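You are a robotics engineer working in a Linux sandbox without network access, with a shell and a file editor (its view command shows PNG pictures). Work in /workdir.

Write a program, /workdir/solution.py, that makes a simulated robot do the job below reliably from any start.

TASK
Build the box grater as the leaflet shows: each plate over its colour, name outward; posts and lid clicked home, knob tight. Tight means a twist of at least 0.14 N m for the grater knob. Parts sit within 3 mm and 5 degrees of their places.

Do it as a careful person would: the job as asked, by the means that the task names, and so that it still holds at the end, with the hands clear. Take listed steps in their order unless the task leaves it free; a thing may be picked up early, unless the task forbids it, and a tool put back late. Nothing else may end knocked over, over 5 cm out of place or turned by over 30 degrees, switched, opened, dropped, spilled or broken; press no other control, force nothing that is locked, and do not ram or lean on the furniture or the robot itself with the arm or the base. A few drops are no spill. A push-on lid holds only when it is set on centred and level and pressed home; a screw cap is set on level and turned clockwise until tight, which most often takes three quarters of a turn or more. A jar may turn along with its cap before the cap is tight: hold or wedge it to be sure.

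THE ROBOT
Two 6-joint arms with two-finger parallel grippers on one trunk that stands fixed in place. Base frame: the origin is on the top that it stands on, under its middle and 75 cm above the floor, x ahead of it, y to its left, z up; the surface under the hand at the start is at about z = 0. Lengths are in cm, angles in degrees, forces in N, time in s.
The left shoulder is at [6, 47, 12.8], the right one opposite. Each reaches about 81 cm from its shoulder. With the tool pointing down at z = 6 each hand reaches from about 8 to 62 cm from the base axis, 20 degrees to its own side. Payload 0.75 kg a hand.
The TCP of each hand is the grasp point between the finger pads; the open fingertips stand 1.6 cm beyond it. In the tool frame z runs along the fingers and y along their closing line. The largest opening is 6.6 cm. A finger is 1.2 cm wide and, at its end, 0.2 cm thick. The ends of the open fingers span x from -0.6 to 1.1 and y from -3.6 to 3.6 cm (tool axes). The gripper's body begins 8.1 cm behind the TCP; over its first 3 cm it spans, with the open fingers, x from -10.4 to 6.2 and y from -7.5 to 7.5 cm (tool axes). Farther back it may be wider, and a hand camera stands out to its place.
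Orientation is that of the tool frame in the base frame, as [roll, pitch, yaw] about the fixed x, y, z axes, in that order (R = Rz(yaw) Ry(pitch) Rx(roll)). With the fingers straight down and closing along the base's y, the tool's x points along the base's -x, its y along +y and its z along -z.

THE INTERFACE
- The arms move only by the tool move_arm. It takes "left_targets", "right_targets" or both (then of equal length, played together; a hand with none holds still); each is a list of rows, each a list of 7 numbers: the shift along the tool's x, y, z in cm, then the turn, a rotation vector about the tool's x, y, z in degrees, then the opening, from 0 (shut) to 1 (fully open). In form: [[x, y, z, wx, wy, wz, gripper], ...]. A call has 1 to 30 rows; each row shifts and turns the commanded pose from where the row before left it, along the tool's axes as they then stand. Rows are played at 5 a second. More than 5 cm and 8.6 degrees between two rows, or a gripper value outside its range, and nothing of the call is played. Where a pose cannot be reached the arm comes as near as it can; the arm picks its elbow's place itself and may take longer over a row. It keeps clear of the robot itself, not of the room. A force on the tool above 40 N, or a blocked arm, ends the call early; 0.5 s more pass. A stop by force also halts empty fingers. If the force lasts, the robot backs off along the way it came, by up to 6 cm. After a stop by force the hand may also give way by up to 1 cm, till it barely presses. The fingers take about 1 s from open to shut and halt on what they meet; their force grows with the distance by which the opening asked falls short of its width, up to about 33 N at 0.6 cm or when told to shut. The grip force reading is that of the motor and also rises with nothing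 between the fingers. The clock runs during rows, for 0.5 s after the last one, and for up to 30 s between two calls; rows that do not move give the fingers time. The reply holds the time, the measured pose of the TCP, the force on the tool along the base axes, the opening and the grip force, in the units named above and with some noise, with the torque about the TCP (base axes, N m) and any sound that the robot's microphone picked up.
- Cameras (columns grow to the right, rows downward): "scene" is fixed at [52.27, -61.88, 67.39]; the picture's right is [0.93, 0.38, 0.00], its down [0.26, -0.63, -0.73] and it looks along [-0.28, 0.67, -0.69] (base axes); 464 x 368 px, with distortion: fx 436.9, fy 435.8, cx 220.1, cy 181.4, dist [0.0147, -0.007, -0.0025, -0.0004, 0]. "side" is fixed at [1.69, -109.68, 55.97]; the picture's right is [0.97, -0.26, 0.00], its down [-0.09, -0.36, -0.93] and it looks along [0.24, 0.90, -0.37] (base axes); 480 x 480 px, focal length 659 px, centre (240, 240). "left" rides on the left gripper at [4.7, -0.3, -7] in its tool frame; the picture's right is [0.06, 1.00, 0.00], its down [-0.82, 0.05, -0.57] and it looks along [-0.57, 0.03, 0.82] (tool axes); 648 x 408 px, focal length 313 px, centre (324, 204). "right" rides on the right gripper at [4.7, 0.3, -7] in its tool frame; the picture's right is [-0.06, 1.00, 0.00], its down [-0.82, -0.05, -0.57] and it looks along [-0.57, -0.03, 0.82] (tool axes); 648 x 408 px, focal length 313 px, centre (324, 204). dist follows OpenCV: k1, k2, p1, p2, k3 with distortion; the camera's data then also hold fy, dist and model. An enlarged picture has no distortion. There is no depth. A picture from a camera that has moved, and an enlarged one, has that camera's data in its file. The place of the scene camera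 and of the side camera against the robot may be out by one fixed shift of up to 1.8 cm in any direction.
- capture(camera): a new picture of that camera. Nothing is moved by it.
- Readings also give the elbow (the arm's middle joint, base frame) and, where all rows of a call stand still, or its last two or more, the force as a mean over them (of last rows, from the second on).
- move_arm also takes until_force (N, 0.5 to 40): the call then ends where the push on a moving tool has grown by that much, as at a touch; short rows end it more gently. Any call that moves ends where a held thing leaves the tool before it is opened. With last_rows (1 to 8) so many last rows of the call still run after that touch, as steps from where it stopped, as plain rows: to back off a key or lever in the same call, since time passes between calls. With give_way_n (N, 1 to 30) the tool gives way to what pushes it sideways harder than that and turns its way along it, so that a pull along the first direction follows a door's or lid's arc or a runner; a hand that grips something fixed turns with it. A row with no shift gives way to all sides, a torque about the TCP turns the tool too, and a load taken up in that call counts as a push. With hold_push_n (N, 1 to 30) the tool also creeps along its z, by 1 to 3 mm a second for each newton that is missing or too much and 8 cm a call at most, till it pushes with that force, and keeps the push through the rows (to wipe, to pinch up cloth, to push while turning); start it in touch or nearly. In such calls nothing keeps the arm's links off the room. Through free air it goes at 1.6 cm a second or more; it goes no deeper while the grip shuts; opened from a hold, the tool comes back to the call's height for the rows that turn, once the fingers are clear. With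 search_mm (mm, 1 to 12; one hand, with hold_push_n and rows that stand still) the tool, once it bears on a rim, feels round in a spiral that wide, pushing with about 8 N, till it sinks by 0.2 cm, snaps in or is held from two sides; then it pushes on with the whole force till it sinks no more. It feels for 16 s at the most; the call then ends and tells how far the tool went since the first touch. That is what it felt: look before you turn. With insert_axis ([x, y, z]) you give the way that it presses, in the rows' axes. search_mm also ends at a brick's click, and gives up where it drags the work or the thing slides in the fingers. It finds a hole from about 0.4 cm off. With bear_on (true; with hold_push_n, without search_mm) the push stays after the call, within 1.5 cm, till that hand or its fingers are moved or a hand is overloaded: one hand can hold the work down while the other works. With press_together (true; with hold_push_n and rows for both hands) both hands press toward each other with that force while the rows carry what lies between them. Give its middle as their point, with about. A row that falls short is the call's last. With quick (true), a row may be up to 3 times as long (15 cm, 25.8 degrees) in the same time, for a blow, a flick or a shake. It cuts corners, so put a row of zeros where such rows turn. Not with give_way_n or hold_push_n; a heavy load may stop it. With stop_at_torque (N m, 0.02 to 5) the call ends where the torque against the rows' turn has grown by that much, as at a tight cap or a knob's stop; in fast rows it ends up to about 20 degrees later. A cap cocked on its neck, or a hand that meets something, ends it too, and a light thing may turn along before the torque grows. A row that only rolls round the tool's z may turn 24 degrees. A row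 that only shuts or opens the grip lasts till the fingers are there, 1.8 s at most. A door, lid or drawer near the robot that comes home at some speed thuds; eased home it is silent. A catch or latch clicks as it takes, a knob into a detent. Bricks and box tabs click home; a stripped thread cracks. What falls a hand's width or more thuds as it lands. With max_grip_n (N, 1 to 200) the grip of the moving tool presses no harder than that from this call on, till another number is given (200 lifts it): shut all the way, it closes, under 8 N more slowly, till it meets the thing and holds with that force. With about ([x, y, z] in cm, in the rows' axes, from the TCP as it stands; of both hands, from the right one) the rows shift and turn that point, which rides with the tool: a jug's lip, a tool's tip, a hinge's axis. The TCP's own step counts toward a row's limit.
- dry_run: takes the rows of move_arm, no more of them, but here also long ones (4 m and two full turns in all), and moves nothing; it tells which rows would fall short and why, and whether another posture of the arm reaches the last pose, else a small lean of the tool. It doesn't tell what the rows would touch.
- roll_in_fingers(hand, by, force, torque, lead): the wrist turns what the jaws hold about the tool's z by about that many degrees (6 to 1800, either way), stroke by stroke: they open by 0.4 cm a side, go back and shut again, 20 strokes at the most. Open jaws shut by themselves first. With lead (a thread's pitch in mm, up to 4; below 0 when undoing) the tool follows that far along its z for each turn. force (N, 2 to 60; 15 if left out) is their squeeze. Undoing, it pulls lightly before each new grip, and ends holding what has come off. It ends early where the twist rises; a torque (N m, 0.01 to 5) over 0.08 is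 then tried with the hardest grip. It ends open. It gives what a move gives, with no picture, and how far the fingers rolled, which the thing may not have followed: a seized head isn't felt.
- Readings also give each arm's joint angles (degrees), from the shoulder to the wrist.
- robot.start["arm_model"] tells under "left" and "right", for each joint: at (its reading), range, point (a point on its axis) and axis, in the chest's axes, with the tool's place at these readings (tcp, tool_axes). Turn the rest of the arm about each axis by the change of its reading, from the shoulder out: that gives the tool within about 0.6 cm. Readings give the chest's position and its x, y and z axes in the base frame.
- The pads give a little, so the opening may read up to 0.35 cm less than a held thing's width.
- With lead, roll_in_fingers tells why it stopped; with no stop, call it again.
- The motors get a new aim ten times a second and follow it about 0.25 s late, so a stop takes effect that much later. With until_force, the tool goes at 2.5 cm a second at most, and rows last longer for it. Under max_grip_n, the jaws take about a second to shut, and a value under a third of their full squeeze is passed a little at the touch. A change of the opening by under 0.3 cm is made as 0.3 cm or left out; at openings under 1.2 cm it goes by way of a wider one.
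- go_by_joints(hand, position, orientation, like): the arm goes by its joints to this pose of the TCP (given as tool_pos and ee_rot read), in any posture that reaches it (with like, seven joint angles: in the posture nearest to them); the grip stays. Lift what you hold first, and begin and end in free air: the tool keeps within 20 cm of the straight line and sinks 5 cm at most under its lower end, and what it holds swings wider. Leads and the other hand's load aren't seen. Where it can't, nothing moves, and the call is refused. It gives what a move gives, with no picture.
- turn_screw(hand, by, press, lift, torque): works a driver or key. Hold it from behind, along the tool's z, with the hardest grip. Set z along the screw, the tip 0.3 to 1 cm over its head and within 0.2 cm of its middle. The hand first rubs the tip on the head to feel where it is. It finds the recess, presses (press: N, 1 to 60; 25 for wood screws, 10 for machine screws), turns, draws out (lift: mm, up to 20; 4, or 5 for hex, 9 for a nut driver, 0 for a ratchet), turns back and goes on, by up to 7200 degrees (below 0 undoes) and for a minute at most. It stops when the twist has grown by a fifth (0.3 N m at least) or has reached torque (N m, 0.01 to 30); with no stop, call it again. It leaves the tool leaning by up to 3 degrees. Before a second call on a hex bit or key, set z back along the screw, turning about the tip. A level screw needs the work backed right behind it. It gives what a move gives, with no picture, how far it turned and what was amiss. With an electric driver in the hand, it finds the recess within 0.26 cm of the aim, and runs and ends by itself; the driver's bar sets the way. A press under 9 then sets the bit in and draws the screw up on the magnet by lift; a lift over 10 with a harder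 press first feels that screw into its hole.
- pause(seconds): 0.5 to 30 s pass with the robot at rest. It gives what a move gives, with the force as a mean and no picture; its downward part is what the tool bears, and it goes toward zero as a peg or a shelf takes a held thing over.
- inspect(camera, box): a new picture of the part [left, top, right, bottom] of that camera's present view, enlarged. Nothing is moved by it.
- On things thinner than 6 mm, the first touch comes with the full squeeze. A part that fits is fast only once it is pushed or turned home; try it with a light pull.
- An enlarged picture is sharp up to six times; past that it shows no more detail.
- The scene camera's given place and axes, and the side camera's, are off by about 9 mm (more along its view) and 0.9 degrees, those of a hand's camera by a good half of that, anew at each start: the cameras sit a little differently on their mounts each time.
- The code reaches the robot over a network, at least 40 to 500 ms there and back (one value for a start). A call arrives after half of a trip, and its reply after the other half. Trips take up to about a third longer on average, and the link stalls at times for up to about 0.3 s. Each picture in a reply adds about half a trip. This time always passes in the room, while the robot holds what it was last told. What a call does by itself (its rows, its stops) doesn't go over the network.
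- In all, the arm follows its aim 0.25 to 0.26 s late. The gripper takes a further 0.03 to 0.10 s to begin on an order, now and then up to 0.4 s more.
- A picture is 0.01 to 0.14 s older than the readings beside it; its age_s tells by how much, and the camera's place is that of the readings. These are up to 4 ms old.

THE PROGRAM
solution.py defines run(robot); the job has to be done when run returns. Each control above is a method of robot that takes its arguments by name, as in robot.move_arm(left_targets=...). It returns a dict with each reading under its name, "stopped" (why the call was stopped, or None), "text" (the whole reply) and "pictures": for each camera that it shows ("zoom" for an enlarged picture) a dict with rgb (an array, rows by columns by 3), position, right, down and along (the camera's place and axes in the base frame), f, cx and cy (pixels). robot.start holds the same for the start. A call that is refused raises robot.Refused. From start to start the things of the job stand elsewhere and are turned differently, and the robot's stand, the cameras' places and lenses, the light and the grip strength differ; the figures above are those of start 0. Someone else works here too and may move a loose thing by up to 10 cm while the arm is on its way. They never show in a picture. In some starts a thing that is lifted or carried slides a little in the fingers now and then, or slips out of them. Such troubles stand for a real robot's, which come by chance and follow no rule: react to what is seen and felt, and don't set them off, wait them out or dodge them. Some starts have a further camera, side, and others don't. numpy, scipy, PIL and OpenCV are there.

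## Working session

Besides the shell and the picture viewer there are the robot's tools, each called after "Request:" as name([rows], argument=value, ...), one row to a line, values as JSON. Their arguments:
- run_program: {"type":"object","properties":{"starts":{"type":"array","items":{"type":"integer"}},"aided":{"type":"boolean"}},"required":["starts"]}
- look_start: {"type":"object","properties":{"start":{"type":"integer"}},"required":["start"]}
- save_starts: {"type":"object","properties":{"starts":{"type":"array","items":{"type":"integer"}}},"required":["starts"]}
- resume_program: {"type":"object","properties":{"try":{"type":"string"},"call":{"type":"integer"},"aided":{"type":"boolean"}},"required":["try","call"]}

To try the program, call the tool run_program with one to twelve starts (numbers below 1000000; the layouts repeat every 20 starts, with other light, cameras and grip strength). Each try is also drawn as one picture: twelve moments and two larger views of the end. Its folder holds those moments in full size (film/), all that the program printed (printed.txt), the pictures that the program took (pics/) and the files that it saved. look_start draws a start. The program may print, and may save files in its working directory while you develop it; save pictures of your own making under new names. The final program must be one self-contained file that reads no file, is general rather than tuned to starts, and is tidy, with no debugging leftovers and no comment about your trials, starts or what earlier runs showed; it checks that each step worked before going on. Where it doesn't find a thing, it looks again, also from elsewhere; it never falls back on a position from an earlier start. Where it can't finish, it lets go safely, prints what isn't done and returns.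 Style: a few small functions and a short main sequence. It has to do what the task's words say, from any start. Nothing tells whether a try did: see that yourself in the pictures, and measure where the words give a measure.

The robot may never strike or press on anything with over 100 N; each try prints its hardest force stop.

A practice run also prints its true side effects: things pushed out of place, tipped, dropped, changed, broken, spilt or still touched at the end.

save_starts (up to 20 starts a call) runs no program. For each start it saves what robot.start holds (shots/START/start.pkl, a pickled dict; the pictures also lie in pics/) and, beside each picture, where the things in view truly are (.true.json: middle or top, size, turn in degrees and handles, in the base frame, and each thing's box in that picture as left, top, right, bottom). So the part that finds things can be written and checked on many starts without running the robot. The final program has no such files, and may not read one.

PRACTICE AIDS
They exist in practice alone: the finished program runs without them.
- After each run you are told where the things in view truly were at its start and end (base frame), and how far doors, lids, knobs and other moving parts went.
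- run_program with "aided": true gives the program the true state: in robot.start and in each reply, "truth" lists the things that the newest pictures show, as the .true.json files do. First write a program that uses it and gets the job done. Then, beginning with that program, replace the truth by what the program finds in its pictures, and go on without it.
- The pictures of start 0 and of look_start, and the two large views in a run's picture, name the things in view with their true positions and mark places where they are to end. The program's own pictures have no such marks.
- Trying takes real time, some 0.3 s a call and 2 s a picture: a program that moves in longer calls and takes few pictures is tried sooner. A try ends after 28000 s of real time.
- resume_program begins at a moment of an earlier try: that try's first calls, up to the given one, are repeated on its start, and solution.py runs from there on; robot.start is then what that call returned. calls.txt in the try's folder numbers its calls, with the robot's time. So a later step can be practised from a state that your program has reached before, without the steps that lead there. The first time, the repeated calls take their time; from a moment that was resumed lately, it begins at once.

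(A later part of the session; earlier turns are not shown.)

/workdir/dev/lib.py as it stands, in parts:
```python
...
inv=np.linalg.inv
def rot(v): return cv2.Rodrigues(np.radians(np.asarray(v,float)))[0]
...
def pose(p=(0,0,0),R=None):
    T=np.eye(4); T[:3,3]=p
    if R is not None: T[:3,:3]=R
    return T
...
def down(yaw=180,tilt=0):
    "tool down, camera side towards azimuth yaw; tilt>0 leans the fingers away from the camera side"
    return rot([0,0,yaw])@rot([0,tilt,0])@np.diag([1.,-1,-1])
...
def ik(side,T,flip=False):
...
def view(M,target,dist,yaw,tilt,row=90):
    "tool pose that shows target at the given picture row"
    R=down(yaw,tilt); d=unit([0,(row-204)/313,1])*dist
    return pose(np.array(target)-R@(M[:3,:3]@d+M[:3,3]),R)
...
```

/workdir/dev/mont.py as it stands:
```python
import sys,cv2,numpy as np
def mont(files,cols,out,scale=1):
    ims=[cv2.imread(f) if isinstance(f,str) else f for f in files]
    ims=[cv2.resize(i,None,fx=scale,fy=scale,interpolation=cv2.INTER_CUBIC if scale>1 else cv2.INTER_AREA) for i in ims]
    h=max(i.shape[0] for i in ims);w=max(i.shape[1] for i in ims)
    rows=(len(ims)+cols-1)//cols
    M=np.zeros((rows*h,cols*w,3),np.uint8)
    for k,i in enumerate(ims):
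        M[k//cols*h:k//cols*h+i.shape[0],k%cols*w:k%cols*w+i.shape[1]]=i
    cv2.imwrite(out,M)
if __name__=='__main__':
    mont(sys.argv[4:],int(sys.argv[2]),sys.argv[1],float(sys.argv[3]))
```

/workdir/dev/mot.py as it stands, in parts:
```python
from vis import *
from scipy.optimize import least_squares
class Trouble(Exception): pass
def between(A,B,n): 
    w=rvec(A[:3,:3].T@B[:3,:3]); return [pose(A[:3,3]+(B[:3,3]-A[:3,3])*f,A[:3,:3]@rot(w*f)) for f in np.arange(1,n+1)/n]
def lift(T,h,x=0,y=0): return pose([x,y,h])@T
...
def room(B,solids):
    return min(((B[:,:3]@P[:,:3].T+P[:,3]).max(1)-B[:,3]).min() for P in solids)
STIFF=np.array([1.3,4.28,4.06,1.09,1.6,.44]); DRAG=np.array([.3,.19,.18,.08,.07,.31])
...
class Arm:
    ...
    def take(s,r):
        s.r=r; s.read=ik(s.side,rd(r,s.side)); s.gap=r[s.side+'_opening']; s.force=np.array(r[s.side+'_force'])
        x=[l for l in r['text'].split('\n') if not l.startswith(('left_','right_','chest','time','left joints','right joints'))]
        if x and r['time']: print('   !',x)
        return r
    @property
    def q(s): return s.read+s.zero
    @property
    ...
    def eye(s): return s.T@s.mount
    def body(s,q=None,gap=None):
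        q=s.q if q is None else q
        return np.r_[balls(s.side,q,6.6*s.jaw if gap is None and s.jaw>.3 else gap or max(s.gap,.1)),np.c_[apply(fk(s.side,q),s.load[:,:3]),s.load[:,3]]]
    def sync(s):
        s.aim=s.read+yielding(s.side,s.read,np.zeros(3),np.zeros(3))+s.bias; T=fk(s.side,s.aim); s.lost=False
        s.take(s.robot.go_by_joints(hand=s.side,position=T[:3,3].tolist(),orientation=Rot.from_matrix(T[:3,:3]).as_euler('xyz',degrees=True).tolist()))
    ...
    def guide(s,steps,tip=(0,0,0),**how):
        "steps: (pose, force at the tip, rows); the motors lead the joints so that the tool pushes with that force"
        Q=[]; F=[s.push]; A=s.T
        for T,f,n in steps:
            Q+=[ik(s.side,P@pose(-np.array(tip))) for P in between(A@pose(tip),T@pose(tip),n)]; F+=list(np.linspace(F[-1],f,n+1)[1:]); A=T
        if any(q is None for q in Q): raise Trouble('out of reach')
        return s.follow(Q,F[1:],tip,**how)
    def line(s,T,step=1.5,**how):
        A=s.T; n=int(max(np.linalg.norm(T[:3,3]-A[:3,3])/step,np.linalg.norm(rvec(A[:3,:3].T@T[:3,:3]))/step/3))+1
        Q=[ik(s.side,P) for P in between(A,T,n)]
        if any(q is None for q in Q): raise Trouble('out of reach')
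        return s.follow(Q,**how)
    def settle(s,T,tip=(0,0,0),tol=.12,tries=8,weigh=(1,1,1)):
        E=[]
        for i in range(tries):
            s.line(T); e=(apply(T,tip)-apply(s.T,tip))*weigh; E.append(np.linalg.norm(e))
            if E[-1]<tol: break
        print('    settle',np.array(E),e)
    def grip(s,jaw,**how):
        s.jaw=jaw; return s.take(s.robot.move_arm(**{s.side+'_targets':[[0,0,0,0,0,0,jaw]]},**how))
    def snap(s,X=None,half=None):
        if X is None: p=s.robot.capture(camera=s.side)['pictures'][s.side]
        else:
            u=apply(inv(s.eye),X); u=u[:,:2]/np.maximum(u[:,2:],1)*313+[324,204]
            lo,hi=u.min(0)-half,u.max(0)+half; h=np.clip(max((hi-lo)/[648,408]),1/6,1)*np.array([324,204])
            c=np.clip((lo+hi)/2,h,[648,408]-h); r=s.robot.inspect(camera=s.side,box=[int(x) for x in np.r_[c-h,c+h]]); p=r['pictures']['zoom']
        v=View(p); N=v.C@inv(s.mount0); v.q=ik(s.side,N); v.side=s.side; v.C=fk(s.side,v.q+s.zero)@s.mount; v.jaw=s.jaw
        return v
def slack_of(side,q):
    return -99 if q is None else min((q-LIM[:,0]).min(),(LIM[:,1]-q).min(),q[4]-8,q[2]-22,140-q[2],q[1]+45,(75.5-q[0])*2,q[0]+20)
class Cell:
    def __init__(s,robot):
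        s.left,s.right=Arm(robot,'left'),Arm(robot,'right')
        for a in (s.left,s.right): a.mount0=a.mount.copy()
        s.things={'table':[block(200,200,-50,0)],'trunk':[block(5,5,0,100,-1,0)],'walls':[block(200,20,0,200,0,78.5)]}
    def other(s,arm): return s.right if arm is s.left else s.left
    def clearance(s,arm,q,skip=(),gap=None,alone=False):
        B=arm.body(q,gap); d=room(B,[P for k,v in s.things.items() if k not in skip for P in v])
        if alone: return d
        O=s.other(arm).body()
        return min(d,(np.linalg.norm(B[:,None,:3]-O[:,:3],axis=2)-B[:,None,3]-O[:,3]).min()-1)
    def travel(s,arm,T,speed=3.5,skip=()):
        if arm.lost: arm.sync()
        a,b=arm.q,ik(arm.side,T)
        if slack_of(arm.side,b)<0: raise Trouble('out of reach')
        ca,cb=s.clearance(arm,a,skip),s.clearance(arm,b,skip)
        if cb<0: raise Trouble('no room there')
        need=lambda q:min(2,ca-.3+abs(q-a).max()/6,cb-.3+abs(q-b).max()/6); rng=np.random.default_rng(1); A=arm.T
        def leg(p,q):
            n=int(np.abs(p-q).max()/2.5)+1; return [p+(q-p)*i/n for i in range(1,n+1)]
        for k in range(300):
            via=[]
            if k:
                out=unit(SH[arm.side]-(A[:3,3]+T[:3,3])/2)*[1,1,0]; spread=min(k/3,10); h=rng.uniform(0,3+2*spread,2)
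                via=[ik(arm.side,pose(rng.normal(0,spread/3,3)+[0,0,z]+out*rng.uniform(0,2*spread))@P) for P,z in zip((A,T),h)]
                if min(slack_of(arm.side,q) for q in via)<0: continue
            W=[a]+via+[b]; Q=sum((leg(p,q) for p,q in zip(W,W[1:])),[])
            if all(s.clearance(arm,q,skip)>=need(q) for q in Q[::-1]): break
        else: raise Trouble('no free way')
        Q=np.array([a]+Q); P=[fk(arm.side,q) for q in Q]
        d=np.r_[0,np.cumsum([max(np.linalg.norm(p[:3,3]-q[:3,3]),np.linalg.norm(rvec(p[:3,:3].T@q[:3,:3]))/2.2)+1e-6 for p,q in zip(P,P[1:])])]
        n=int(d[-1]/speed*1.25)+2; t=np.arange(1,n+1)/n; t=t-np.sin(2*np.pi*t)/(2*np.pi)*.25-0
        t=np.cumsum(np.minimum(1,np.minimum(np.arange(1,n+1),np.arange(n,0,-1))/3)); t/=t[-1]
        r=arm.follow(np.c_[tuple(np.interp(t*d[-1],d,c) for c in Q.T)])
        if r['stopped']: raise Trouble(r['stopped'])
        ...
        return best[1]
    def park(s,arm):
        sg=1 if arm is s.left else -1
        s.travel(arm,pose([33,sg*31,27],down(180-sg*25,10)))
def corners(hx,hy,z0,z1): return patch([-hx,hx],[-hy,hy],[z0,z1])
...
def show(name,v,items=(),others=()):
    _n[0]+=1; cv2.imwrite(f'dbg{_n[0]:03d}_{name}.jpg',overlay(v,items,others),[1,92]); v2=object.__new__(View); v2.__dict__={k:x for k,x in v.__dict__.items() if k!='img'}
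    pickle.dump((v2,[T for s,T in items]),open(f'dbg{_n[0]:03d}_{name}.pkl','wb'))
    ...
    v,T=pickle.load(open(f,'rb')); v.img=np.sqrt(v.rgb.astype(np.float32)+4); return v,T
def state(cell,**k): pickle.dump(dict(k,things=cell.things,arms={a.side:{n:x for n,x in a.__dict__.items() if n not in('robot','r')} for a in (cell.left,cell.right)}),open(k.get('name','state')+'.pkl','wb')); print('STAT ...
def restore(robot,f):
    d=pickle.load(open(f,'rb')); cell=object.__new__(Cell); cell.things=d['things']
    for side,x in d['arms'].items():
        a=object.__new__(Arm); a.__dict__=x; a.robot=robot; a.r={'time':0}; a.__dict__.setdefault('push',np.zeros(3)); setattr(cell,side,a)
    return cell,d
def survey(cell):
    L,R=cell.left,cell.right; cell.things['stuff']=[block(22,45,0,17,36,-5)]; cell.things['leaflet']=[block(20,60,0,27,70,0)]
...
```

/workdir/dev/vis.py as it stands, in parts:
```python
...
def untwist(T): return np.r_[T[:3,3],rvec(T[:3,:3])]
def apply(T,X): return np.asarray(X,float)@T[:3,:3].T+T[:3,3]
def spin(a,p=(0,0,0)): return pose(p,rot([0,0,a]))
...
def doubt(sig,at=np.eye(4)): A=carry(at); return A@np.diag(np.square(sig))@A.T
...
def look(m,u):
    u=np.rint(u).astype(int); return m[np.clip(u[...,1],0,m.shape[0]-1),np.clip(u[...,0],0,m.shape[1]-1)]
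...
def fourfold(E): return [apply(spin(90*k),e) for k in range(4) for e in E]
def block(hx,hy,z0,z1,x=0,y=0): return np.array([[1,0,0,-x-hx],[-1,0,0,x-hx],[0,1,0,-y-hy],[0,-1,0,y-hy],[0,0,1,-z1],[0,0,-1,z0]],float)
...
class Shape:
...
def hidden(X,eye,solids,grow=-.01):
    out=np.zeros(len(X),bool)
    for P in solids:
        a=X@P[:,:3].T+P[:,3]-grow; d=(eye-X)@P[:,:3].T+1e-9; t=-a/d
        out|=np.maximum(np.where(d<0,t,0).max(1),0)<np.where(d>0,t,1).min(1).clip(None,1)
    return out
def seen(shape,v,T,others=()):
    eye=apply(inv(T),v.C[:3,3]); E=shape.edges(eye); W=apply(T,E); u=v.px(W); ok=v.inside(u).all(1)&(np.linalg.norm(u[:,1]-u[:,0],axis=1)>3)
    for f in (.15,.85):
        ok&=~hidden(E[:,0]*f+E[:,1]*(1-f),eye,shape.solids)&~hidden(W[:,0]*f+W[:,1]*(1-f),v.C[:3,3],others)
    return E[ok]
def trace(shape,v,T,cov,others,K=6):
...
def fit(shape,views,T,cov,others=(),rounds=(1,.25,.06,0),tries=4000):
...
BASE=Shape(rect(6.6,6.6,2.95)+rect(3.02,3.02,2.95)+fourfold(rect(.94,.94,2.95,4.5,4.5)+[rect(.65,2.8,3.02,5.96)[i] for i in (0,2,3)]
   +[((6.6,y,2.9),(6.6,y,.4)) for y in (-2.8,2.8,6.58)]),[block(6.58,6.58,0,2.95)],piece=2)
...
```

View /workdir/dev/m1.png

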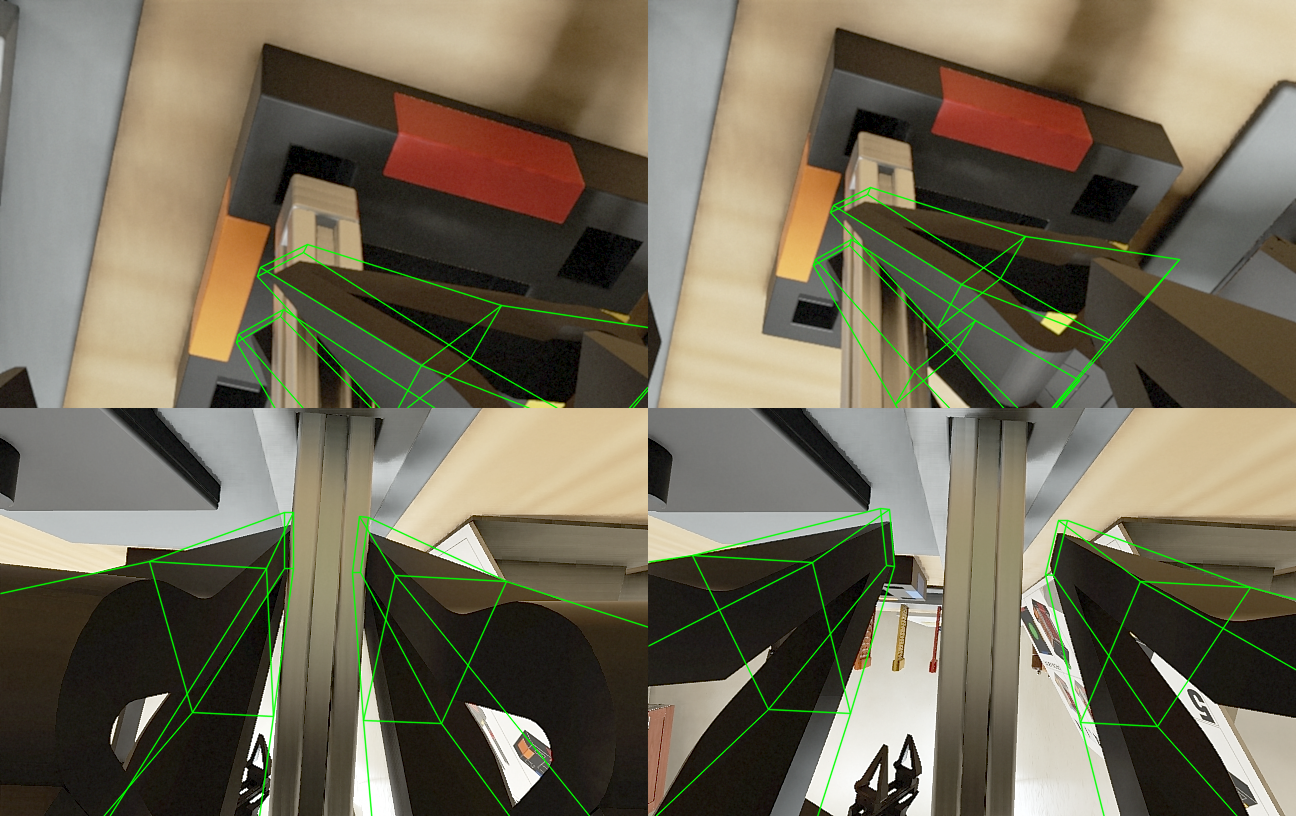

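```bash
cd /workdir; python3 - <<'E'
s=open('dev/mot.py').read()
s=s.replace("from scipy.optimize import least_squares","from scipy.optimize import least_squares\nfrom scipy.spatial import ConvexHull\ndef hull(P): return np.unique(ConvexHull(P).equations.round(6),axis=0)")
s=s.replace("    def sync(s):","""    def solids(s):
        g=s.gap/2+.05; T=inv(s.T)
        S=[hull([(x,k*(g+y),z) for z,x0,x1,w in ((1.6,-.7,.8,.3),(-3,-1.5,1.8,1.8),(-6.5,-2,2.6,3.4)) for x in (x0,x1) for y in (0,w)]) for k in (-1,1)]
        S+=[block(3.3,7.5,-14,-6.8,.7),block(4.5,3,-14,-8.1,-6),block(4,4,-24,-12)]
        return [P@T for P in S]
    def sync(s):""")
s=s.replace("v.jaw=s.jaw\n","v.jaw=s.jaw; v.solids=s.solids()+s.mate.solids()\n")
s=s.replace("        s.things={'table'","        s.left.mate,s.right.mate=s.right,s.left\n        s.things={'table'")
s=s.replace("if n not in('robot','r')","if n not in('robot','r','mate')").replace("    return cell,d\n","    cell.left.mate,cell.right.mate=cell.right,cell.left\n    return cell,d\n")
s=s.replace("    def park(s,arm):","""    def look(s,arm,X,yaw,tilt,dist,skip=(),row=105,need=1.8,margin=15):
        X=np.atleast_2d(X); c=X.mean(0); screens=[P for k,v in s.things.items() if k not in skip for P in v]+arm.mate.solids()
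        tries=sorted((abs(dy)/15+abs(dt)/12+abs(dd)/4,dy,dt,dd) for dy in range(-60,61,10) for dt in (-20,-10,0,10,20) for dd in (-4,0,3,6,10)); good=[]
        for cost,dy,dt,dd in tries:
            if good and cost>min(good)[0]+1: break
            T=view(arm.mount,c,dist+dd,yaw+dy,tilt+dt,row); q=ik(arm.side,T)
            if slack_of(arm.side,q)>3 and s.clearance(arm,q)>need: good.append((cost+12*hidden(X,(T@arm.mount)[:3,3],screens,.1).mean(),len(good),T,(dy,dt,dd)))
        for cost,_,T,d in sorted(good)[:4]:
            try: s.travel(arm,T)
            except NoWay: continue
            print('    look',arm.side,d,round(cost,1)); return arm.snap(X,margin)
        raise NoWay('no place to look from')
    def park(s,arm):""")
s=s.replace("class Trouble(Exception): pass","class Trouble(Exception): pass\nclass NoWay(Trouble): pass")
for m in ("'no room there'","'no free way'"): s=s.replace("Trouble("+m,"NoWay("+m)
s=s.replace("        return r\n    @property\n    def q","        s.heard='heard' in r['text']\n        return r\n    @property\n    def q")
open('dev/mot.py','w').write(s)
s=open('dev/vis.py').read()
s=s.replace("v.C[:3,3],others)\n","v.C[:3,3],list(others)+getattr(v,'solids',[]))\n")
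s+='''
def join(*parts):
    S=object.__new__(Shape); S.E=np.concatenate([apply(T,s.E) for s,T in parts]); S.solids=[P for s,T in parts for P in s.at(T)]; S.drums=(); return S
_rib=[(.9,-.3,16),(.5,-.3,16),(.5,.3,16),(.9,.3,16),(.9,.9,16),(.3,.9,16)]
POST=Shape(fourfold([((.88,.88,0),(.88,.88,16)),((.9,.3,1.6),(.9,.3,16)),((.9,-.3,1.6),(.9,-.3,16)),((.9,-.9,0),(.9,.9,0)),((.9,-.9,1.6),(.9,.9,1.6))]+list(zip(_rib,_rib[1:]))),
   [block(.5,.5,0,16),block(.87,.87,0,1.6)]+[block(.28,.28,0,16,x,y) for x in (-.59,.59) for y in (-.59,.59)],piece=1.6)
'''
open('dev/vis.py','w').write(s)
E
cat > dev/job.py <<'E'
from mot import *
Z=np.zeros(3); DOWN=np.array([0,0,-1.]); I4=np.eye(4)
def flat(T,z=0): return spin(np.degrees(np.arctan2(T[1,0]-T[0,1],T[0,0]+T[1,1])),[*T[:2,3],z])
def refine(shape,views,T,cov,others=(),name='fit'):
    F=fit(shape,views,T,cov,others); print('    fit',name,untwist(inv(T)@F.T),'sd',np.sqrt(np.diag(F.cov)),round(F.share,2),F.n)
    for v in views: show(name,v,[(shape,F.T)],others)
    return F
def in_hand(arm,shape,H,sig):
    v=arm.snap(); T=v.C@inv(arm.mount); F=refine(shape,[v],T@H,doubt(sig,inv(H)),name='hand')
    return F._replace(T=inv(T)@F.T)
def sight_both(cell,arm,frame,B,shape,F,marks,plan):
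    "the other hand looks at the held part over the frame: gives the frame's place and the part's pose in the hand"
    views=[cell.look(arm.mate,marks,*p,skip=('base',)) for p in plan]; P=arm.T@F.T
    for k,v in enumerate(views):
        G=refine(frame,[v],B,doubt([.3,.3,.1,.3,.3,1.5]),shape.at(P),'frame')
        if k==0: B=flat(G.T)
        v.C=B@inv(G.T)@v.C
    F=refine(shape,views,P,F.cov+doubt([.12,.12,.12,.4,.4,.4],inv(F.T)),frame.at(B),'held')
    return B,inv(arm.T)@F.T
def seat_post(arm,S,H):
    u=np.array([1,-1,0]); c=u*.9; tip=apply(H,c)
    def at(gap,z,a): return S@pose(c+u*(.05-gap)+[0,0,z],rot([-u[1]*a,u[0]*a,0]))@pose(-c)@inv(H)
    arm.settle(at(.3,.35,11),tip,.15,weigh=(1,1,.5))
    arm.guide([(at(.3,-.3,11),DOWN*1.5,4),(at(-.08,-.45,11),u*.7+DOWN,5),(at(0,-.7,3),u*.3+DOWN*1.5,5),(at(.05,-1.2,0),DOWN*3,4)],tip,rest=False)
    x=untwist(inv(S)@arm.T@H); print('  in',x)
    if x[2]>-.5: return False
    for f in (10,24):
        arm.guide([(lift(S,-1.6)@inv(H),DOWN*f,5)],H[:3,3],rest=False); print('  push',untwist(inv(S)@arm.T@H)); heard=arm.heard
        if heard: break
    arm.guide([(arm.T,Z,3)],tip); return heard
E
cat > solution.py <<'E'
import sys; sys.path.insert(0,'/workdir/dev')
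from job import *
def run(robot):
    cell,d=restore(robot,'/workdir/runs/021_start1/s2.pkl'); L,R=cell.left,cell.right; B=d['B']; H=d['H']
    frame=BASE; parts=[(BASE,I4)]
    for k,(x,y) in enumerate(((-4.5,-4.5),(4.5,-4.5),(4.5,4.5),(-4.5,4.5))):
        if k:
            P=pose([42.95,17.05-5*k,.8]); G=pose(P[:3,3]+[0,0,5.5],down(90,50)); L.jaw=.7
            cell.things['posts']=[block(1,1,0,16.8,43,17.1-5*j) for j in range(k,4)]
            cell.travel(L,lift(G,2,0,6)); P=refine(POST,[L.snap()],P,doubt([.2,.2,.05,1,1,3]),[block(2,10,0,2.8,43,9.6)],'post').T
            G=P@pose([0,0,5.5],down(90,50)); L.settle(G); L.grip(0); H=inv(L.T)@P
            L.line(lift(G,3.5),step=.6); L.line(lift(G,4,0,3)); cell.things['posts']=cell.things['posts'][1:]
            L.load=np.c_[apply(H,[[0,0,z] for z in range(1,16,2)]),[1.4]*8]
        S=B@pose([x,y,3]); cell.park(R)
        cell.travel(L,lift(S,2.5)@inv(H)); L.line(lift(S,1)@inv(H))
        F=in_hand(L,POST,H,[.3,.3,.3,3,3,3])
        B,H=sight_both(cell,L,frame,B,POST,F,apply(S,corners(3,3,0,3)),[(205,25,22),(300,25,24)]); S=B@pose([x,y,3])
        print('SEAT',seat_post(L,S,H)); L.load=np.zeros((0,4)); L.grip(.6); L.line(lift(L.T,2,0,5))
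        parts.append((POST,pose([x,y,1.4]))); frame=join(*parts); cell.things['base']=[P@inv(B) for P in [block(6.6,6.6,0,3)]+[block(.9,.9,0,17.4,*T[:2,3]) for _,T in parts[1:]]]
    state(cell,B=B,name='s3')
E
```

```text
(no output)
```

Request:
resume_program(try="021_start1", call=59)

```text
start 1: the program crashed; ended at 198 s after 32 calls; force stops 0; side effects: gr post1 is still touched; picture: runs/024_start1/film.png
truly, at the start (base frame, cm): grater base middle [31.0, -12.0, 1.5], turned -90.0 degrees; coarse grating plate middle [38.5, -30.5, 7.3], turned -92.0 degrees; medium grating plate middle [26.5, -30.0, 7.3], turned -92.0 degrees; fine grating plate middle [44.5, -30.8, 7.3], turned -92.0 degrees; zest grating plate middle [32.5, -30.3, 7.3], turned -92.0 degrees; grooved post middle [43.0, 17.1, 8.8], turned -90.0 degrees; grooved post middle [43.0, 12.1, 8.8], turned -90.0 degrees; grooved post middle [43.0, 7.1, 8.8], turned -90.0 degrees; grooved post middle [43.0, 2.1, 8.8], turned -90.0 degrees; grater lid middle [31.3, 15.0, 3.0], turned -171.0 degrees; grater knob middle [43.7, 29.5, 1.9], turned -2.0 degrees; grater frame board middle [34.5, 9.6, 1.4], turned -90.0 degrees; grater plate board middle [35.6, -34.4, 1.4], turned -92.0 degrees; grater leaflet middle [61.6, -14.1, 13.3], turned -89.0 degrees; checked towel middle [64.1, 35.4, 1.9], its own corners [[60.2, 45.6, 0.1], [54.9, 36.1, 0.1], [71.9, 30.1, 1.0], [72.2, 33.5, 0.1]], 22% lying open
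truly, at the end (base frame, cm): grater base middle [31.0, -11.9, 1.5], turned -91.0 degrees; coarse grating plate middle [38.5, -30.5, 7.3], turned -92.0 degrees; medium grating plate middle [26.5, -30.0, 7.3], turned -92.0 degrees; fine grating plate middle [44.5, -30.8, 7.3], turned -92.0 degrees; zest grating plate middle [32.5, -30.3, 7.3], turned -92.0 degrees; grooved post middle [26.4, -16.3, 9.5], turned -91.0 degrees; grooved post middle [35.4, -16.5, 11.9], turned -91.0 degrees; grooved post middle [43.0, 7.1, 8.8], turned -90.0 degrees; grooved post middle [43.0, 2.1, 8.8], turned -90.0 degrees; grater lid middle [31.3, 15.0, 3.0], turned -171.0 degrees; grater knob middle [43.7, 29.5, 1.9], turned -2.0 degrees; grater plate board middle [35.6, -34.4, 1.4], turned -92.0 degrees; grater leaflet middle [61.6, -14.1, 13.3], turned -89.0 degrees; grater frame board middle [34.5, 9.6, 1.4], turned -90.0 degrees
    fit hand [-0. -0.  0. -0. -0. -0.] sd [0.41 0.41 0.3  3.   3.   3.  ] 0 0
    look right (30, 0, 3) 4.2
    look right (10, 0, 0) 2.2
    fit frame [ 0.01  0.03  0.04  0.12  0.02 -0.04] sd [0.02 0.03 0.03 0.17 0.16 0.11] 1.0 59
    fit frame [-0.06 -0.04  0.01  0.26  0.14 -0.03] sd [0.03 0.04 0.05 0.19 0.25 0.18] 0.97 34
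    fit held [ 0.06  0.04  0.09 -0.97 -0.6   1.38] sd [0.02 0.02 0.02 0.41 0.33 0.77] 0.98 46
    settle [0.16 0.08] [ 0.07 -0.02  0.  ]
  in [-0.07 -0.11 -1.13 -0.14  0.2  -0.11]
  push [-0.08 -0.09 -1.23 -0.63  0.09  0.05]
  push [-0.07 -0.06 -1.31  0.06  0.12 -0.53]
SEAT False
    fit post [0. 0. 0. 0. 0. 0.] sd [0.2  0.2  0.05 1.   1.   3.  ] 0 0
    settle [0.27 0.04] [-0.01  0.   -0.04]
    fit hand [-0.  0.  0. -0.  0.  0.] sd [0.42 0.42 0.3  3.   3.   3.  ] 0 0
    look right (0, 10, 6) 3.8
    look right (10, 0, 0) 2.2
    fit frame [ 0.03  0.17 -0.    0.11  0.08 -0.72] sd [0.08 0.04 0.07 0.19 0.23 0.24] 1.0 43
    fit frame [-0.1  -0.09 -0.01  0.19 -0.04 -0.18] sd [0.02 0.02 0.03 0.17 0.16 0.11] 1.0 73
    fit held [ 0.08 -0.02  0.09 -0.26  0.25  0.75] sd [0.02 0.02 0.02 0.52 0.51 0.75] 1.0 42
Traceback (most recent call last):
  File "solution.py", line 18, in run
    print('SEAT',seat_post(L,S,H)); L.load=np.zeros((0,4)); L.grip(.6); L.line(lift(L.T,2,0,5))
                 ~~~~~~~~~^^^^^^^
  File "/workdir/dev/job.py", line 23, in seat_post
    arm.settle(at(.3,.35,11),tip,.15,weigh=(1,1,.5))
    ~~~~~~~~~~^^^^^^^^^^^^^^^^^^^^^^^^^^^^^^^^^^^^^^
  File "/workdir/dev/mot.py", line 86, in settle
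    s.line(T); e=(apply(T,tip)-apply(s.T,tip))*weigh; E.append(np.linalg.norm(e))
    ~~~~~~^^^
  File "/workdir/dev/mot.py", line 81, in line
    if any(q is None for q in Q): raise Trouble('out of reach')
                                  ^^^^^^^^^^^^^^^^^^^^^^^^^^^^^
mot.Trouble: out of reach
```

```bash
cd /workdir; python3 - <<'E'
s=open('dev/mot.py').read()
s=s.replace("block(3.3,7.5,-14,-6.8,.7)","block(3.3,7.5,-14,-8.3,.7)")
s=s.replace("    def park(s,arm):","""    def ease(s,arm,poses,skip=(),gap=None):
        Q=[ik(arm.side,T) for T in poses]; slack=min(slack_of(arm.side,q) for q in Q)
        if slack<0: return slack
        load,arm.load=arm.load,np.zeros((0,4)); c=min(s.clearance(arm,q,skip,gap,True) for q in Q); arm.load=load
        return min(slack/8,c,2)
    def park(s,arm):""")
open('dev/mot.py','w').write(s)
s=open('dev/job.py').read()
a=s.index('def seat_post')
s=s[:a]+'''def leaning(S,u,gap,z,a): return S@pose(u*(.95-gap)+[0,0,z],rot([-u[1]*a,u[0]*a,0]))@pose(-u*.9)
WAYS=[np.array([x,y,0]) for y in (-1,1) for x in (1,-1)]
def seat_post(cell,arm,S,H):
    u=max(WAYS,key=lambda u:cell.ease(arm,[leaning(S,u,0,z,12)@inv(H) for z in (-.8,1)])); tip=apply(H,u*.9); print('  way',u)
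    def at(gap,z,a): return leaning(S,u,gap,z,a)@inv(H)
    arm.settle(at(.3,.35,11),tip,.15,weigh=(1,1,.5))
    arm.guide([(at(.3,-.3,11),DOWN*1.5,4),(at(-.08,-.45,11),u*.7+DOWN,5),(at(0,-.7,3),u*.3+DOWN*1.5,5),(at(.05,-1.2,0),DOWN*3,4)],tip,rest=False)
    x=untwist(inv(S)@arm.T@H); print('  in',x)
    if x[2]>-.5: return False
    for f in (10,18,24,30):
        arm.guide([(lift(S,-1.7)@inv(H),DOWN*f,3)],H[:3,3],rest=False); print('  push',untwist(inv(S)@arm.T@H),arm.force); heard=arm.heard
        if heard: break
    arm.guide([(arm.T,Z,3)],tip); return heard
'''
open('dev/job.py','w').write(s)
E
sed -i 's/seat_post(L,S,H)/seat_post(cell,L,S,H)/; s/G=pose(P\[:3,3\]+\[0,0,5.5\],down(90,50))/G=pose(P[:3,3]+[0,0,5.5],down(90,55))/; s/G=P@pose(\[0,0,5.5\],down(90,50))/G=P@pose([0,0,5.5],down(90,55))/' solution.py
```

```text
(no output)
```

Request:
resume_program(try="021_start1", call=59)

```text
start 1: the program crashed; ended at 214 s after 39 calls; force stops 0; side effects: none; picture: runs/025_start1/film.png
truly, at the start (base frame, cm): grater base middle [31.0, -12.0, 1.5], turned -90.0 degrees; coarse grating plate middle [38.5, -30.5, 7.3], turned -92.0 degrees; medium grating plate middle [26.5, -30.0, 7.3], turned -92.0 degrees; fine grating plate middle [44.5, -30.8, 7.3], turned -92.0 degrees; zest grating plate middle [32.5, -30.3, 7.3], turned -92.0 degrees; grooved post middle [43.0, 17.1, 8.8], turned -90.0 degrees; grooved post middle [43.0, 12.1, 8.8], turned -90.0 degrees; grooved post middle [43.0, 7.1, 8.8], turned -90.0 degrees; grooved post middle [43.0, 2.1, 8.8], turned -90.0 degrees; grater lid middle [31.3, 15.0, 3.0], turned -171.0 degrees; grater knob middle [43.7, 29.5, 1.9], turned -2.0 degrees; grater frame board middle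 [34.5, 9.6, 1.4], turned -90.0 degrees; grater plate board middle [35.6, -34.4, 1.4], turned -92.0 degrees; grater leaflet middle [61.6, -14.1, 13.3], turned -89.0 degrees; checked towel middle [64.1, 35.4, 1.9], its own corners [[60.2, 45.6, 0.1], [54.9, 36.1, 0.1], [71.9, 30.1, 1.0], [72.2, 33.5, 0.1]], 22% lying open
truly, at the end (base frame, cm): grater base middle [31.0, -11.9, 1.5], turned -90.0 degrees; coarse grating plate middle [38.5, -30.5, 7.3], turned -92.0 degrees; medium grating plate middle [26.5, -30.0, 7.3], turned -92.0 degrees; fine grating plate middle [44.5, -30.8, 7.3], turned -92.0 degrees; zest grating plate middle [32.5, -30.3, 7.3], turned -92.0 degrees; grooved post middle [26.5, -16.4, 9.4], turned -91.0 degrees; grooved post middle [35.5, -16.4, 9.4], turned -91.0 degrees; grooved post middle [43.0, 7.1, 8.8], turned -90.0 degrees; grooved post middle [43.0, 2.1, 8.8], turned -90.0 degrees; grater lid middle [31.3, 15.0, 3.0], turned -171.0 degrees; grater knob middle [43.7, 29.5, 1.9], turned -2.0 degrees; grater plate board middle [35.6, -34.4, 1.4], turned -92.0 degrees; grater frame board middle [34.5, 9.6, 1.4], turned -90.0 degrees; grater leaflet middle [61.6, -14.1, 13.3], turned -89.0 degrees
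    fit hand [ 0.03  0.07  0.    0.36 -0.23  0.08] sd [0.07 0.3  0.3  2.53 0.42 2.91] 1.0 13
    look right (30, 0, 3) 4.2
    look right (10, 0, 0) 2.2
    fit frame [ 0.01  0.05  0.01  0.12  0.04 -0.05] sd [0.02 0.03 0.03 0.17 0.15 0.11] 1.0 61
    fit frame [-0.04 -0.05 -0.01  0.23  0.15 -0.01] sd [0.03 0.04 0.05 0.19 0.25 0.18] 0.97 35
    fit held [-0.02 -0.04  0.15 -1.26 -0.11  1.07] sd [0.01 0.02 0.02 0.4  0.27 0.73] 1.0 47
  way [1 1 0]
    settle [0.12] [ 0.04 -0.1  -0.06]
  in [-0.1   0.06 -1.3   0.29  0.1   0.14]
  push [-0.11 -0.08 -1.34 -0.38  0.14  0.05] [ 0.4  0.2 12.8]
   ! ['heard: snap']
  push [-0.1  -0.04 -1.45 -0.18  0.19 -0.22] [-2.9  7.7 20.1]
SEAT True
    fit post [-0.02 -0.02 -0.    0.59  0.08 -1.75] sd [0.02 0.14 0.04 0.62 0.1  0.81] 1.0 55
    settle [0.18 0.08] [-0.02 -0.06 -0.05]
    fit hand [ 0.06  0.02 -0.    0.53 -0.29 -0.08] sd [0.06 0.29 0.3  2.54 0.41 2.9 ] 1.0 13
    look right (0, 10, 6) 3.8
    look right (0, -10, 0) 2.3
    fit frame [ 0.02  0.08 -0.01  0.08  0.04 -0.21] sd [0.08 0.04 0.07 0.19 0.23 0.24] 1.0 44
    fit frame [-0.06 -0.15  0.01 -0.11  0.02  0.04] sd [0.02 0.02 0.03 0.23 0.2  0.12] 1.0 63
    fit held [ 0.13  0.03  0.2  -1.68 -0.25  2.53] sd [0.02 0.02 0.02 0.5  0.29 0.73] 1.0 46
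  way [-1  1  0]
    settle [0.14] [0.03 0.12 0.08]
  in [ 0.04  0.13 -1.28  0.33  0.23  0.34]
  push [ 0.03 -0.04 -1.35 -0.44  0.29  0.15] [-0.7  1.1 11.6]
  push [ 0.05 -0.07 -1.37 -0.17  0.04 -0.03] [-6.6 11.6 20.6]
   ! ['heard: snap']
  push [-0.05  0.06 -1.97 -0.23  0.39  0.58] [ 1.6 -1.4 21.8]
SEAT True
Traceback (most recent call last):
  File "solution.py", line 10, in run
    cell.travel(L,lift(G,2,0,6)); P=refine(POST,[L.snap()],P,doubt([.2,.2,.05,1,1,3]),[block(2,10,0,2.8,43,9.6)],'post').T
    ~~~~~~~~~~~^^^^^^^^^^^^^^^^^
  File "/workdir/dev/mot.py", line 130, in travel
    else: raise NoWay('no free way')
          ^^^^^^^^^^^^^^^^^^^^^^^^^^
mot.NoWay: no free way
```

```bash
cd /workdir; R=runs/025_start1; ls $R | head -30; python3 dev/mont.py dev/m1.png 3 .8 $R/dbg001*.jpg $R/dbg00[45]*.jpg $R/dbg006*.jpg $R/dbg01[01]*.jpg
```

```text
calls.txt
dbg001_hand.jpg
dbg001_hand.pkl
dbg002_frame.jpg
dbg002_frame.pkl
dbg003_frame.jpg
dbg003_frame.pkl
dbg004_held.jpg
dbg004_held.pkl
dbg005_held.jpg
dbg005_held.pkl
dbg006_post.jpg
dbg006_post.pkl
dbg007_hand.jpg
dbg007_hand.pkl
dbg008_frame.jpg
dbg008_frame.pkl
dbg009_frame.jpg
dbg009_frame.pkl
dbg010_held.jpg
dbg010_held.pkl
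dbg011_held.jpg
dbg011_held.pkl
film
film.png
pics
printed.txt
solution.py
```

View /workdir/dev/m1.png

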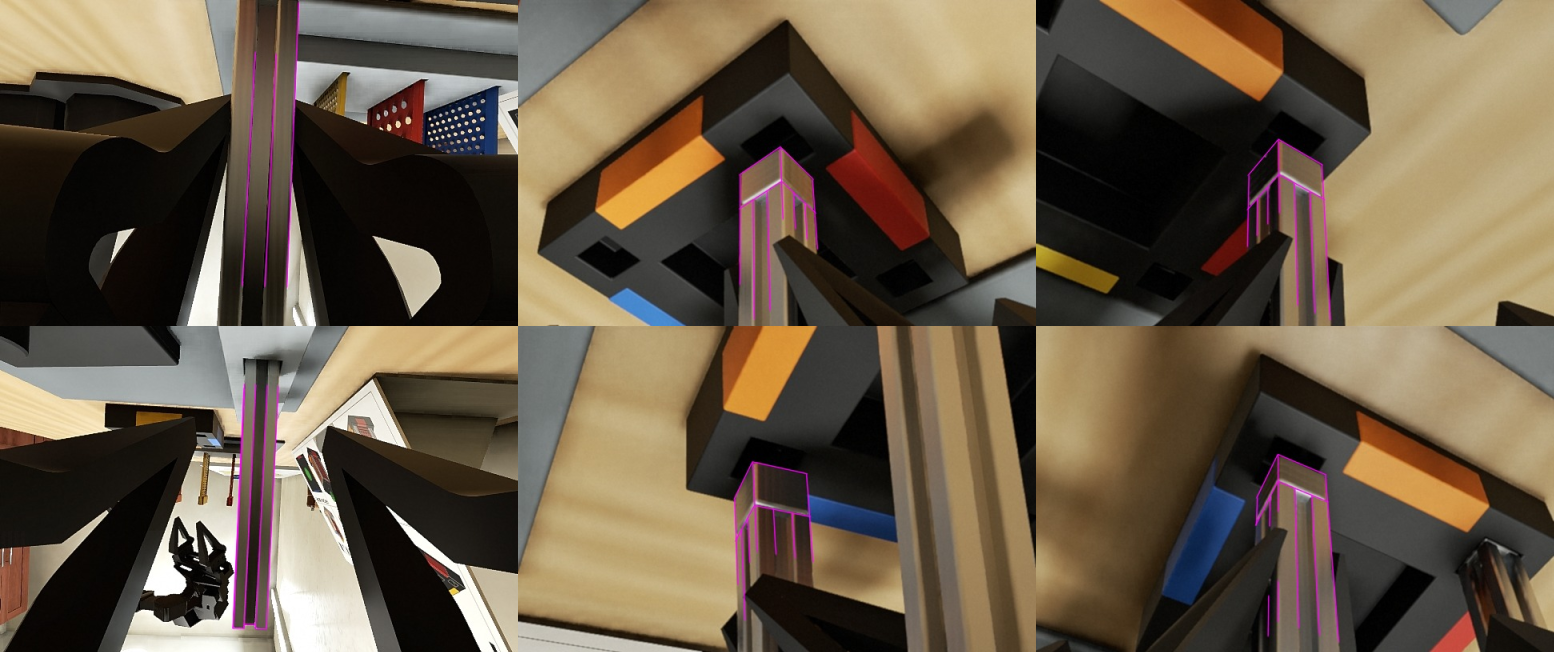

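```bash
cd /workdir; python3 - <<'E'
s=open('dev/mot.py').read()
s=s.replace("g=s.gap/2+.05;","g=s.gap/2+.2;")
a=s.index("    def travel("); b=s.index("        Q=np.array([a]+Q); P=")
s=s[:a]+'''    def route(s,arm,T,skip=()):
        a,b=arm.q,ik(arm.side,T)
        if slack_of(arm.side,b)<0: raise NoWay('out of reach')
        ca,cb=s.clearance(arm,a,skip),s.clearance(arm,b,skip)
        if cb<0: raise NoWay('no room there')
        rng=np.random.default_rng(1); A=arm.T
        def leg(p,q):
            n=int((np.abs(p-q)*[1,1,.8,.5,.5,.3]).max()/1.5)+1; return [p+(q-p)*i/n for i in range(1,n+1)]
        def free(Q,need):
            return all(s.clearance(arm,Q[i],skip)>=min(need,ca-.3+need*abs(Q[i]-a).max()/15,cb-.3+need*abs(Q[i]-b).max()/15) for i in rng.permutation(len(Q)))
        def away(P,q,need,k):
            for i in range(20):
                d=rng.normal(0,min(k/6,5),3)+[0,0,rng.uniform(0,min(3+k,18))]-P[:3,2]*rng.uniform(0,min(k/2,12))
                v=ik(arm.side,pose(P[:3,3]+d,rot(rng.normal(0,min(k/4,12),3))@P[:3,:3]))
                if slack_of(arm.side,v)>0 and free(leg(q,v),need): return v
            return q
        for need in (2,1,.4):
            U,V=[a],[b]
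            for k in range(1,25):
                for u,v in [(u,V[-1]) for u in U]+[(U[-1],v) for v in V[:-1]]:
                    if free(leg(u,v),need): return leg(a,u)+leg(u,v)+leg(v,b)
                U.append(away(A,a,need,2*k)); V.append(away(T,b,need,2*k))
        raise NoWay('no free way')
    def travel(s,arm,T,speed=3.5,skip=()):
        if arm.lost: arm.sync()
        a=arm.q; t0=time.process_time(); Q=s.route(arm,T,skip)
        if time.process_time()-t0>2: print('    slow route',round(time.process_time()-t0,1))
'''+s[b:]
s=s.replace("from scipy.spatial import ConvexHull","from scipy.spatial import ConvexHull\nimport time")
s=s.replace("""    return min(((B[:,:3]@P[:,:3].T+P[:,3]).max(1)-B[:,3]).min() for P in solids)""","""    P=np.concatenate(solids); return (np.maximum.reduceat(B[:,:3]@P[:,:3].T+P[:,3],np.cumsum([0]+[len(p) for p in solids[:-1]]),1)-B[:,3:]).min()""")
s=s.replace("        O=s.other(arm).body()\n","        o=arm.mate; key=(o.q.tobytes(),o.jaw,o.gap,len(o.load))\n        if getattr(o,'key',0)!=key: o.key,o.spheres=key,o.body()\n        O=o.spheres\n")
open('dev/mot.py','w').write(s)
s=open('dev/vis.py').read()
s=s.replace("((.9,-.9,0),(.9,.9,0)),((.9,-.9,1.6),(.9,.9,1.6))]","((.88,-.88,.04),(.88,.88,.04))]").replace("block(.87,.87,0,1.6)","block(.87,.87,.05,1.6)")
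open('dev/vis.py','w').write(s)
E
sed -i 's/in_hand(L,POST,H,\[.3,.3,.3,3,3,3\])/in_hand(L,POST,H,[.3,.08,.3,.5,3,.5])/; s/apply(S,corners(3,3,0,3))/apply(S,np.r_[corners(3,3,0,3),[[0,0,9]]])/' solution.py
```

```text
(no output)
```

Request:
resume_program(try="021_start1", call=59)

```text
start 1: the program crashed; ended at 252 s after 57 calls; force stops 0; side effects: gr post2 is still touched; picture: runs/026_start1/film.png
truly, at the start (base frame, cm): grater base middle [31.0, -12.0, 1.5], turned -90.0 degrees; coarse grating plate middle [38.5, -30.5, 7.3], turned -92.0 degrees; medium grating plate middle [26.5, -30.0, 7.3], turned -92.0 degrees; fine grating plate middle [44.5, -30.8, 7.3], turned -92.0 degrees; zest grating plate middle [32.5, -30.3, 7.3], turned -92.0 degrees; grooved post middle [43.0, 17.1, 8.8], turned -90.0 degrees; grooved post middle [43.0, 12.1, 8.8], turned -90.0 degrees; grooved post middle [43.0, 7.1, 8.8], turned -90.0 degrees; grooved post middle [43.0, 2.1, 8.8], turned -90.0 degrees; grater lid middle [31.3, 15.0, 3.0], turned -171.0 degrees; grater knob middle [43.7, 29.5, 1.9], turned -2.0 degrees; grater frame board middle [34.5, 9.6, 1.4], turned -90.0 degrees; grater plate board middle [35.6, -34.4, 1.4], turned -92.0 degrees; grater leaflet middle [61.6, -14.1, 13.3], turned -89.0 degrees; checked towel middle [64.1, 35.4, 1.9], its own corners [[60.2, 45.6, 0.1], [54.9, 36.1, 0.1], [71.9, 30.1, 1.0], [72.2, 33.5, 0.1]], 22% lying open
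truly, at the end (base frame, cm): grater base middle [31.0, -11.8, 1.5], turned -90.0 degrees; coarse grating plate middle [38.5, -30.5, 7.3], turned -92.0 degrees; medium grating plate middle [26.5, -30.0, 7.3], turned -92.0 degrees; fine grating plate middle [44.5, -30.8, 7.3], turned -92.0 degrees; zest grating plate middle [32.5, -30.3, 7.3], turned -92.0 degrees; grooved post middle [26.5, -16.3, 9.4], turned -90.0 degrees; grooved post middle [35.5, -16.2, 9.4], turned -90.0 degrees; grooved post middle [43.0, 10.3, 12.7], turned -91.0 degrees; grooved post middle [43.0, 2.1, 8.8], turned -90.0 degrees; grater lid middle [31.3, 15.0, 3.0], turned -171.0 degrees; grater knob middle [43.7, 29.5, 1.9], turned -2.0 degrees; grater frame board middle [34.5, 9.6, 1.4], turned -90.0 degrees; grater plate board middle [35.6, -34.4, 1.4], turned -92.0 degrees; grater leaflet middle [61.6, -14.1, 13.3], turned -89.0 degrees; checked towel middle [64.1, 35.4, 1.9], its own corners [[60.2, 45.6, 0.1], [54.9, 36.1, 0.1], [71.9, 30.1, 1.0], [72.2, 33.5, 0.1]], 22% lying open
14  0.01] sd [0.03 0.24 0.3  2.09 0.28 0.5 ] 1.0 17
    look right (0, 0, 0) 2.7
    look right (0, -10, 0) 2.2
    fit frame [-0.    0.07  0.03  0.12  0.32  0.03] sd [0.03 0.02 0.03 0.18 0.17 0.11] 1.0 55
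    fit frame [ 0.   -0.04 -0.01  0.38  0.01 -0.23] sd [0.02 0.03 0.04 0.2  0.27 0.17] 0.87 39
    fit held [-0.   -0.05  0.06 -1.23  0.17  0.16] sd [0.02 0.02 0.04 0.21 0.17 0.48] 0.98 47
  way [1 1 0]
    settle [0.29 0.18 0.31 0.24 0.22 0.13] [ 0.01  0.09 -0.1 ]
  in [-0.12  0.18 -1.35  0.13  0.37 -0.08]
  push [-0.09  0.01 -1.4  -0.18 -0.08 -0.35] [-1.2  5.  10.1]
  push [-0.08 -0.24 -1.49 -0.47  0.14 -0.27] [-1.1  5.  19.8]
  push [-0.11  0.05 -1.47 -0.4  -0.33 -0.05] [  5.3 -14.8  16.6]
   ! ['heard: snap']
  push [-0.06  0.21 -2.94  1.34  0.44 -0.33] [-5.   6.6 27.1]
SEAT True
    fit post [-0.   -0.05  0.01  0.5   0.02 -1.14] sd [0.02 0.14 0.04 0.62 0.09 0.8 ] 1.0 55
    settle [0.09] [ 0.06 -0.06 -0.01]
    fit hand [ 0.03 -0.06  0.   -0.64 -0.21 -0.  ] sd [0.03 0.27 0.3  2.29 0.29 0.5 ] 1.0 16
    look right (30, 0, 3) 2.8
    look right (10, 0, 0) 2.0
    fit frame [ 0.04  0.09 -0.04  0.16 -0.09 -0.53] sd [0.02 0.04 0.04 0.16 0.15 0.14] 1.0 52
    fit frame [-0.07 -0.03 -0.04  0.04  0.09 -0.17] sd [0.02 0.02 0.03 0.16 0.14 0.1 ] 0.96 82
    fit held [ 0.    0.1   0.06 -0.1  -0.13 -0.06] sd [0.01 0.02 0.04 0.23 0.16 0.5 ] 1.0 52
  way [-1  1  0]
    settle [0.16 0.3  0.23 0.2  0.26 0.11] [-0.11 -0.   -0.04]
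  in [-0.07  0.27 -1.42  0.23  0.33  0.26]
  push [-0.02  0.14 -1.48 -0.06  0.11 -0.41] [-6.5 10.9 11.2]
   ! ['heard: snap']
  push [-0.02  0.09 -1.6   0.31 -0.2  -0.21] [-6.6 12.9 19. ]
SEAT True
    fit post [-0.03 -0.09 -0.    0.42 -0.09 -2.09] sd [0.02 0.14 0.04 0.62 0.09 0.57] 1.0 63
    settle [0.26 0.17 0.08] [-0.06  0.05 -0.02]
Traceback (most recent call last):
  File "solution.py", line 15, in run
    cell.travel(L,lift(S,2.5)@inv(H)); L.line(lift(S,1)@inv(H))
    ~~~~~~~~~~~^^^^^^^^^^^^^^^^^^^^^^
  File "/workdir/dev/mot.py", line 141, in travel
    a=arm.q; t0=time.process_time(); Q=s.route(arm,T,skip)
                                       ~~~~~~~^^^^^^^^^^^^
  File "/workdir/dev/mot.py", line 120, in route
    if cb<0: raise NoWay('no room there')
             ^^^^^^^^^^^^^^^^^^^^^^^^^^^^
mot.NoWay: no room there
```

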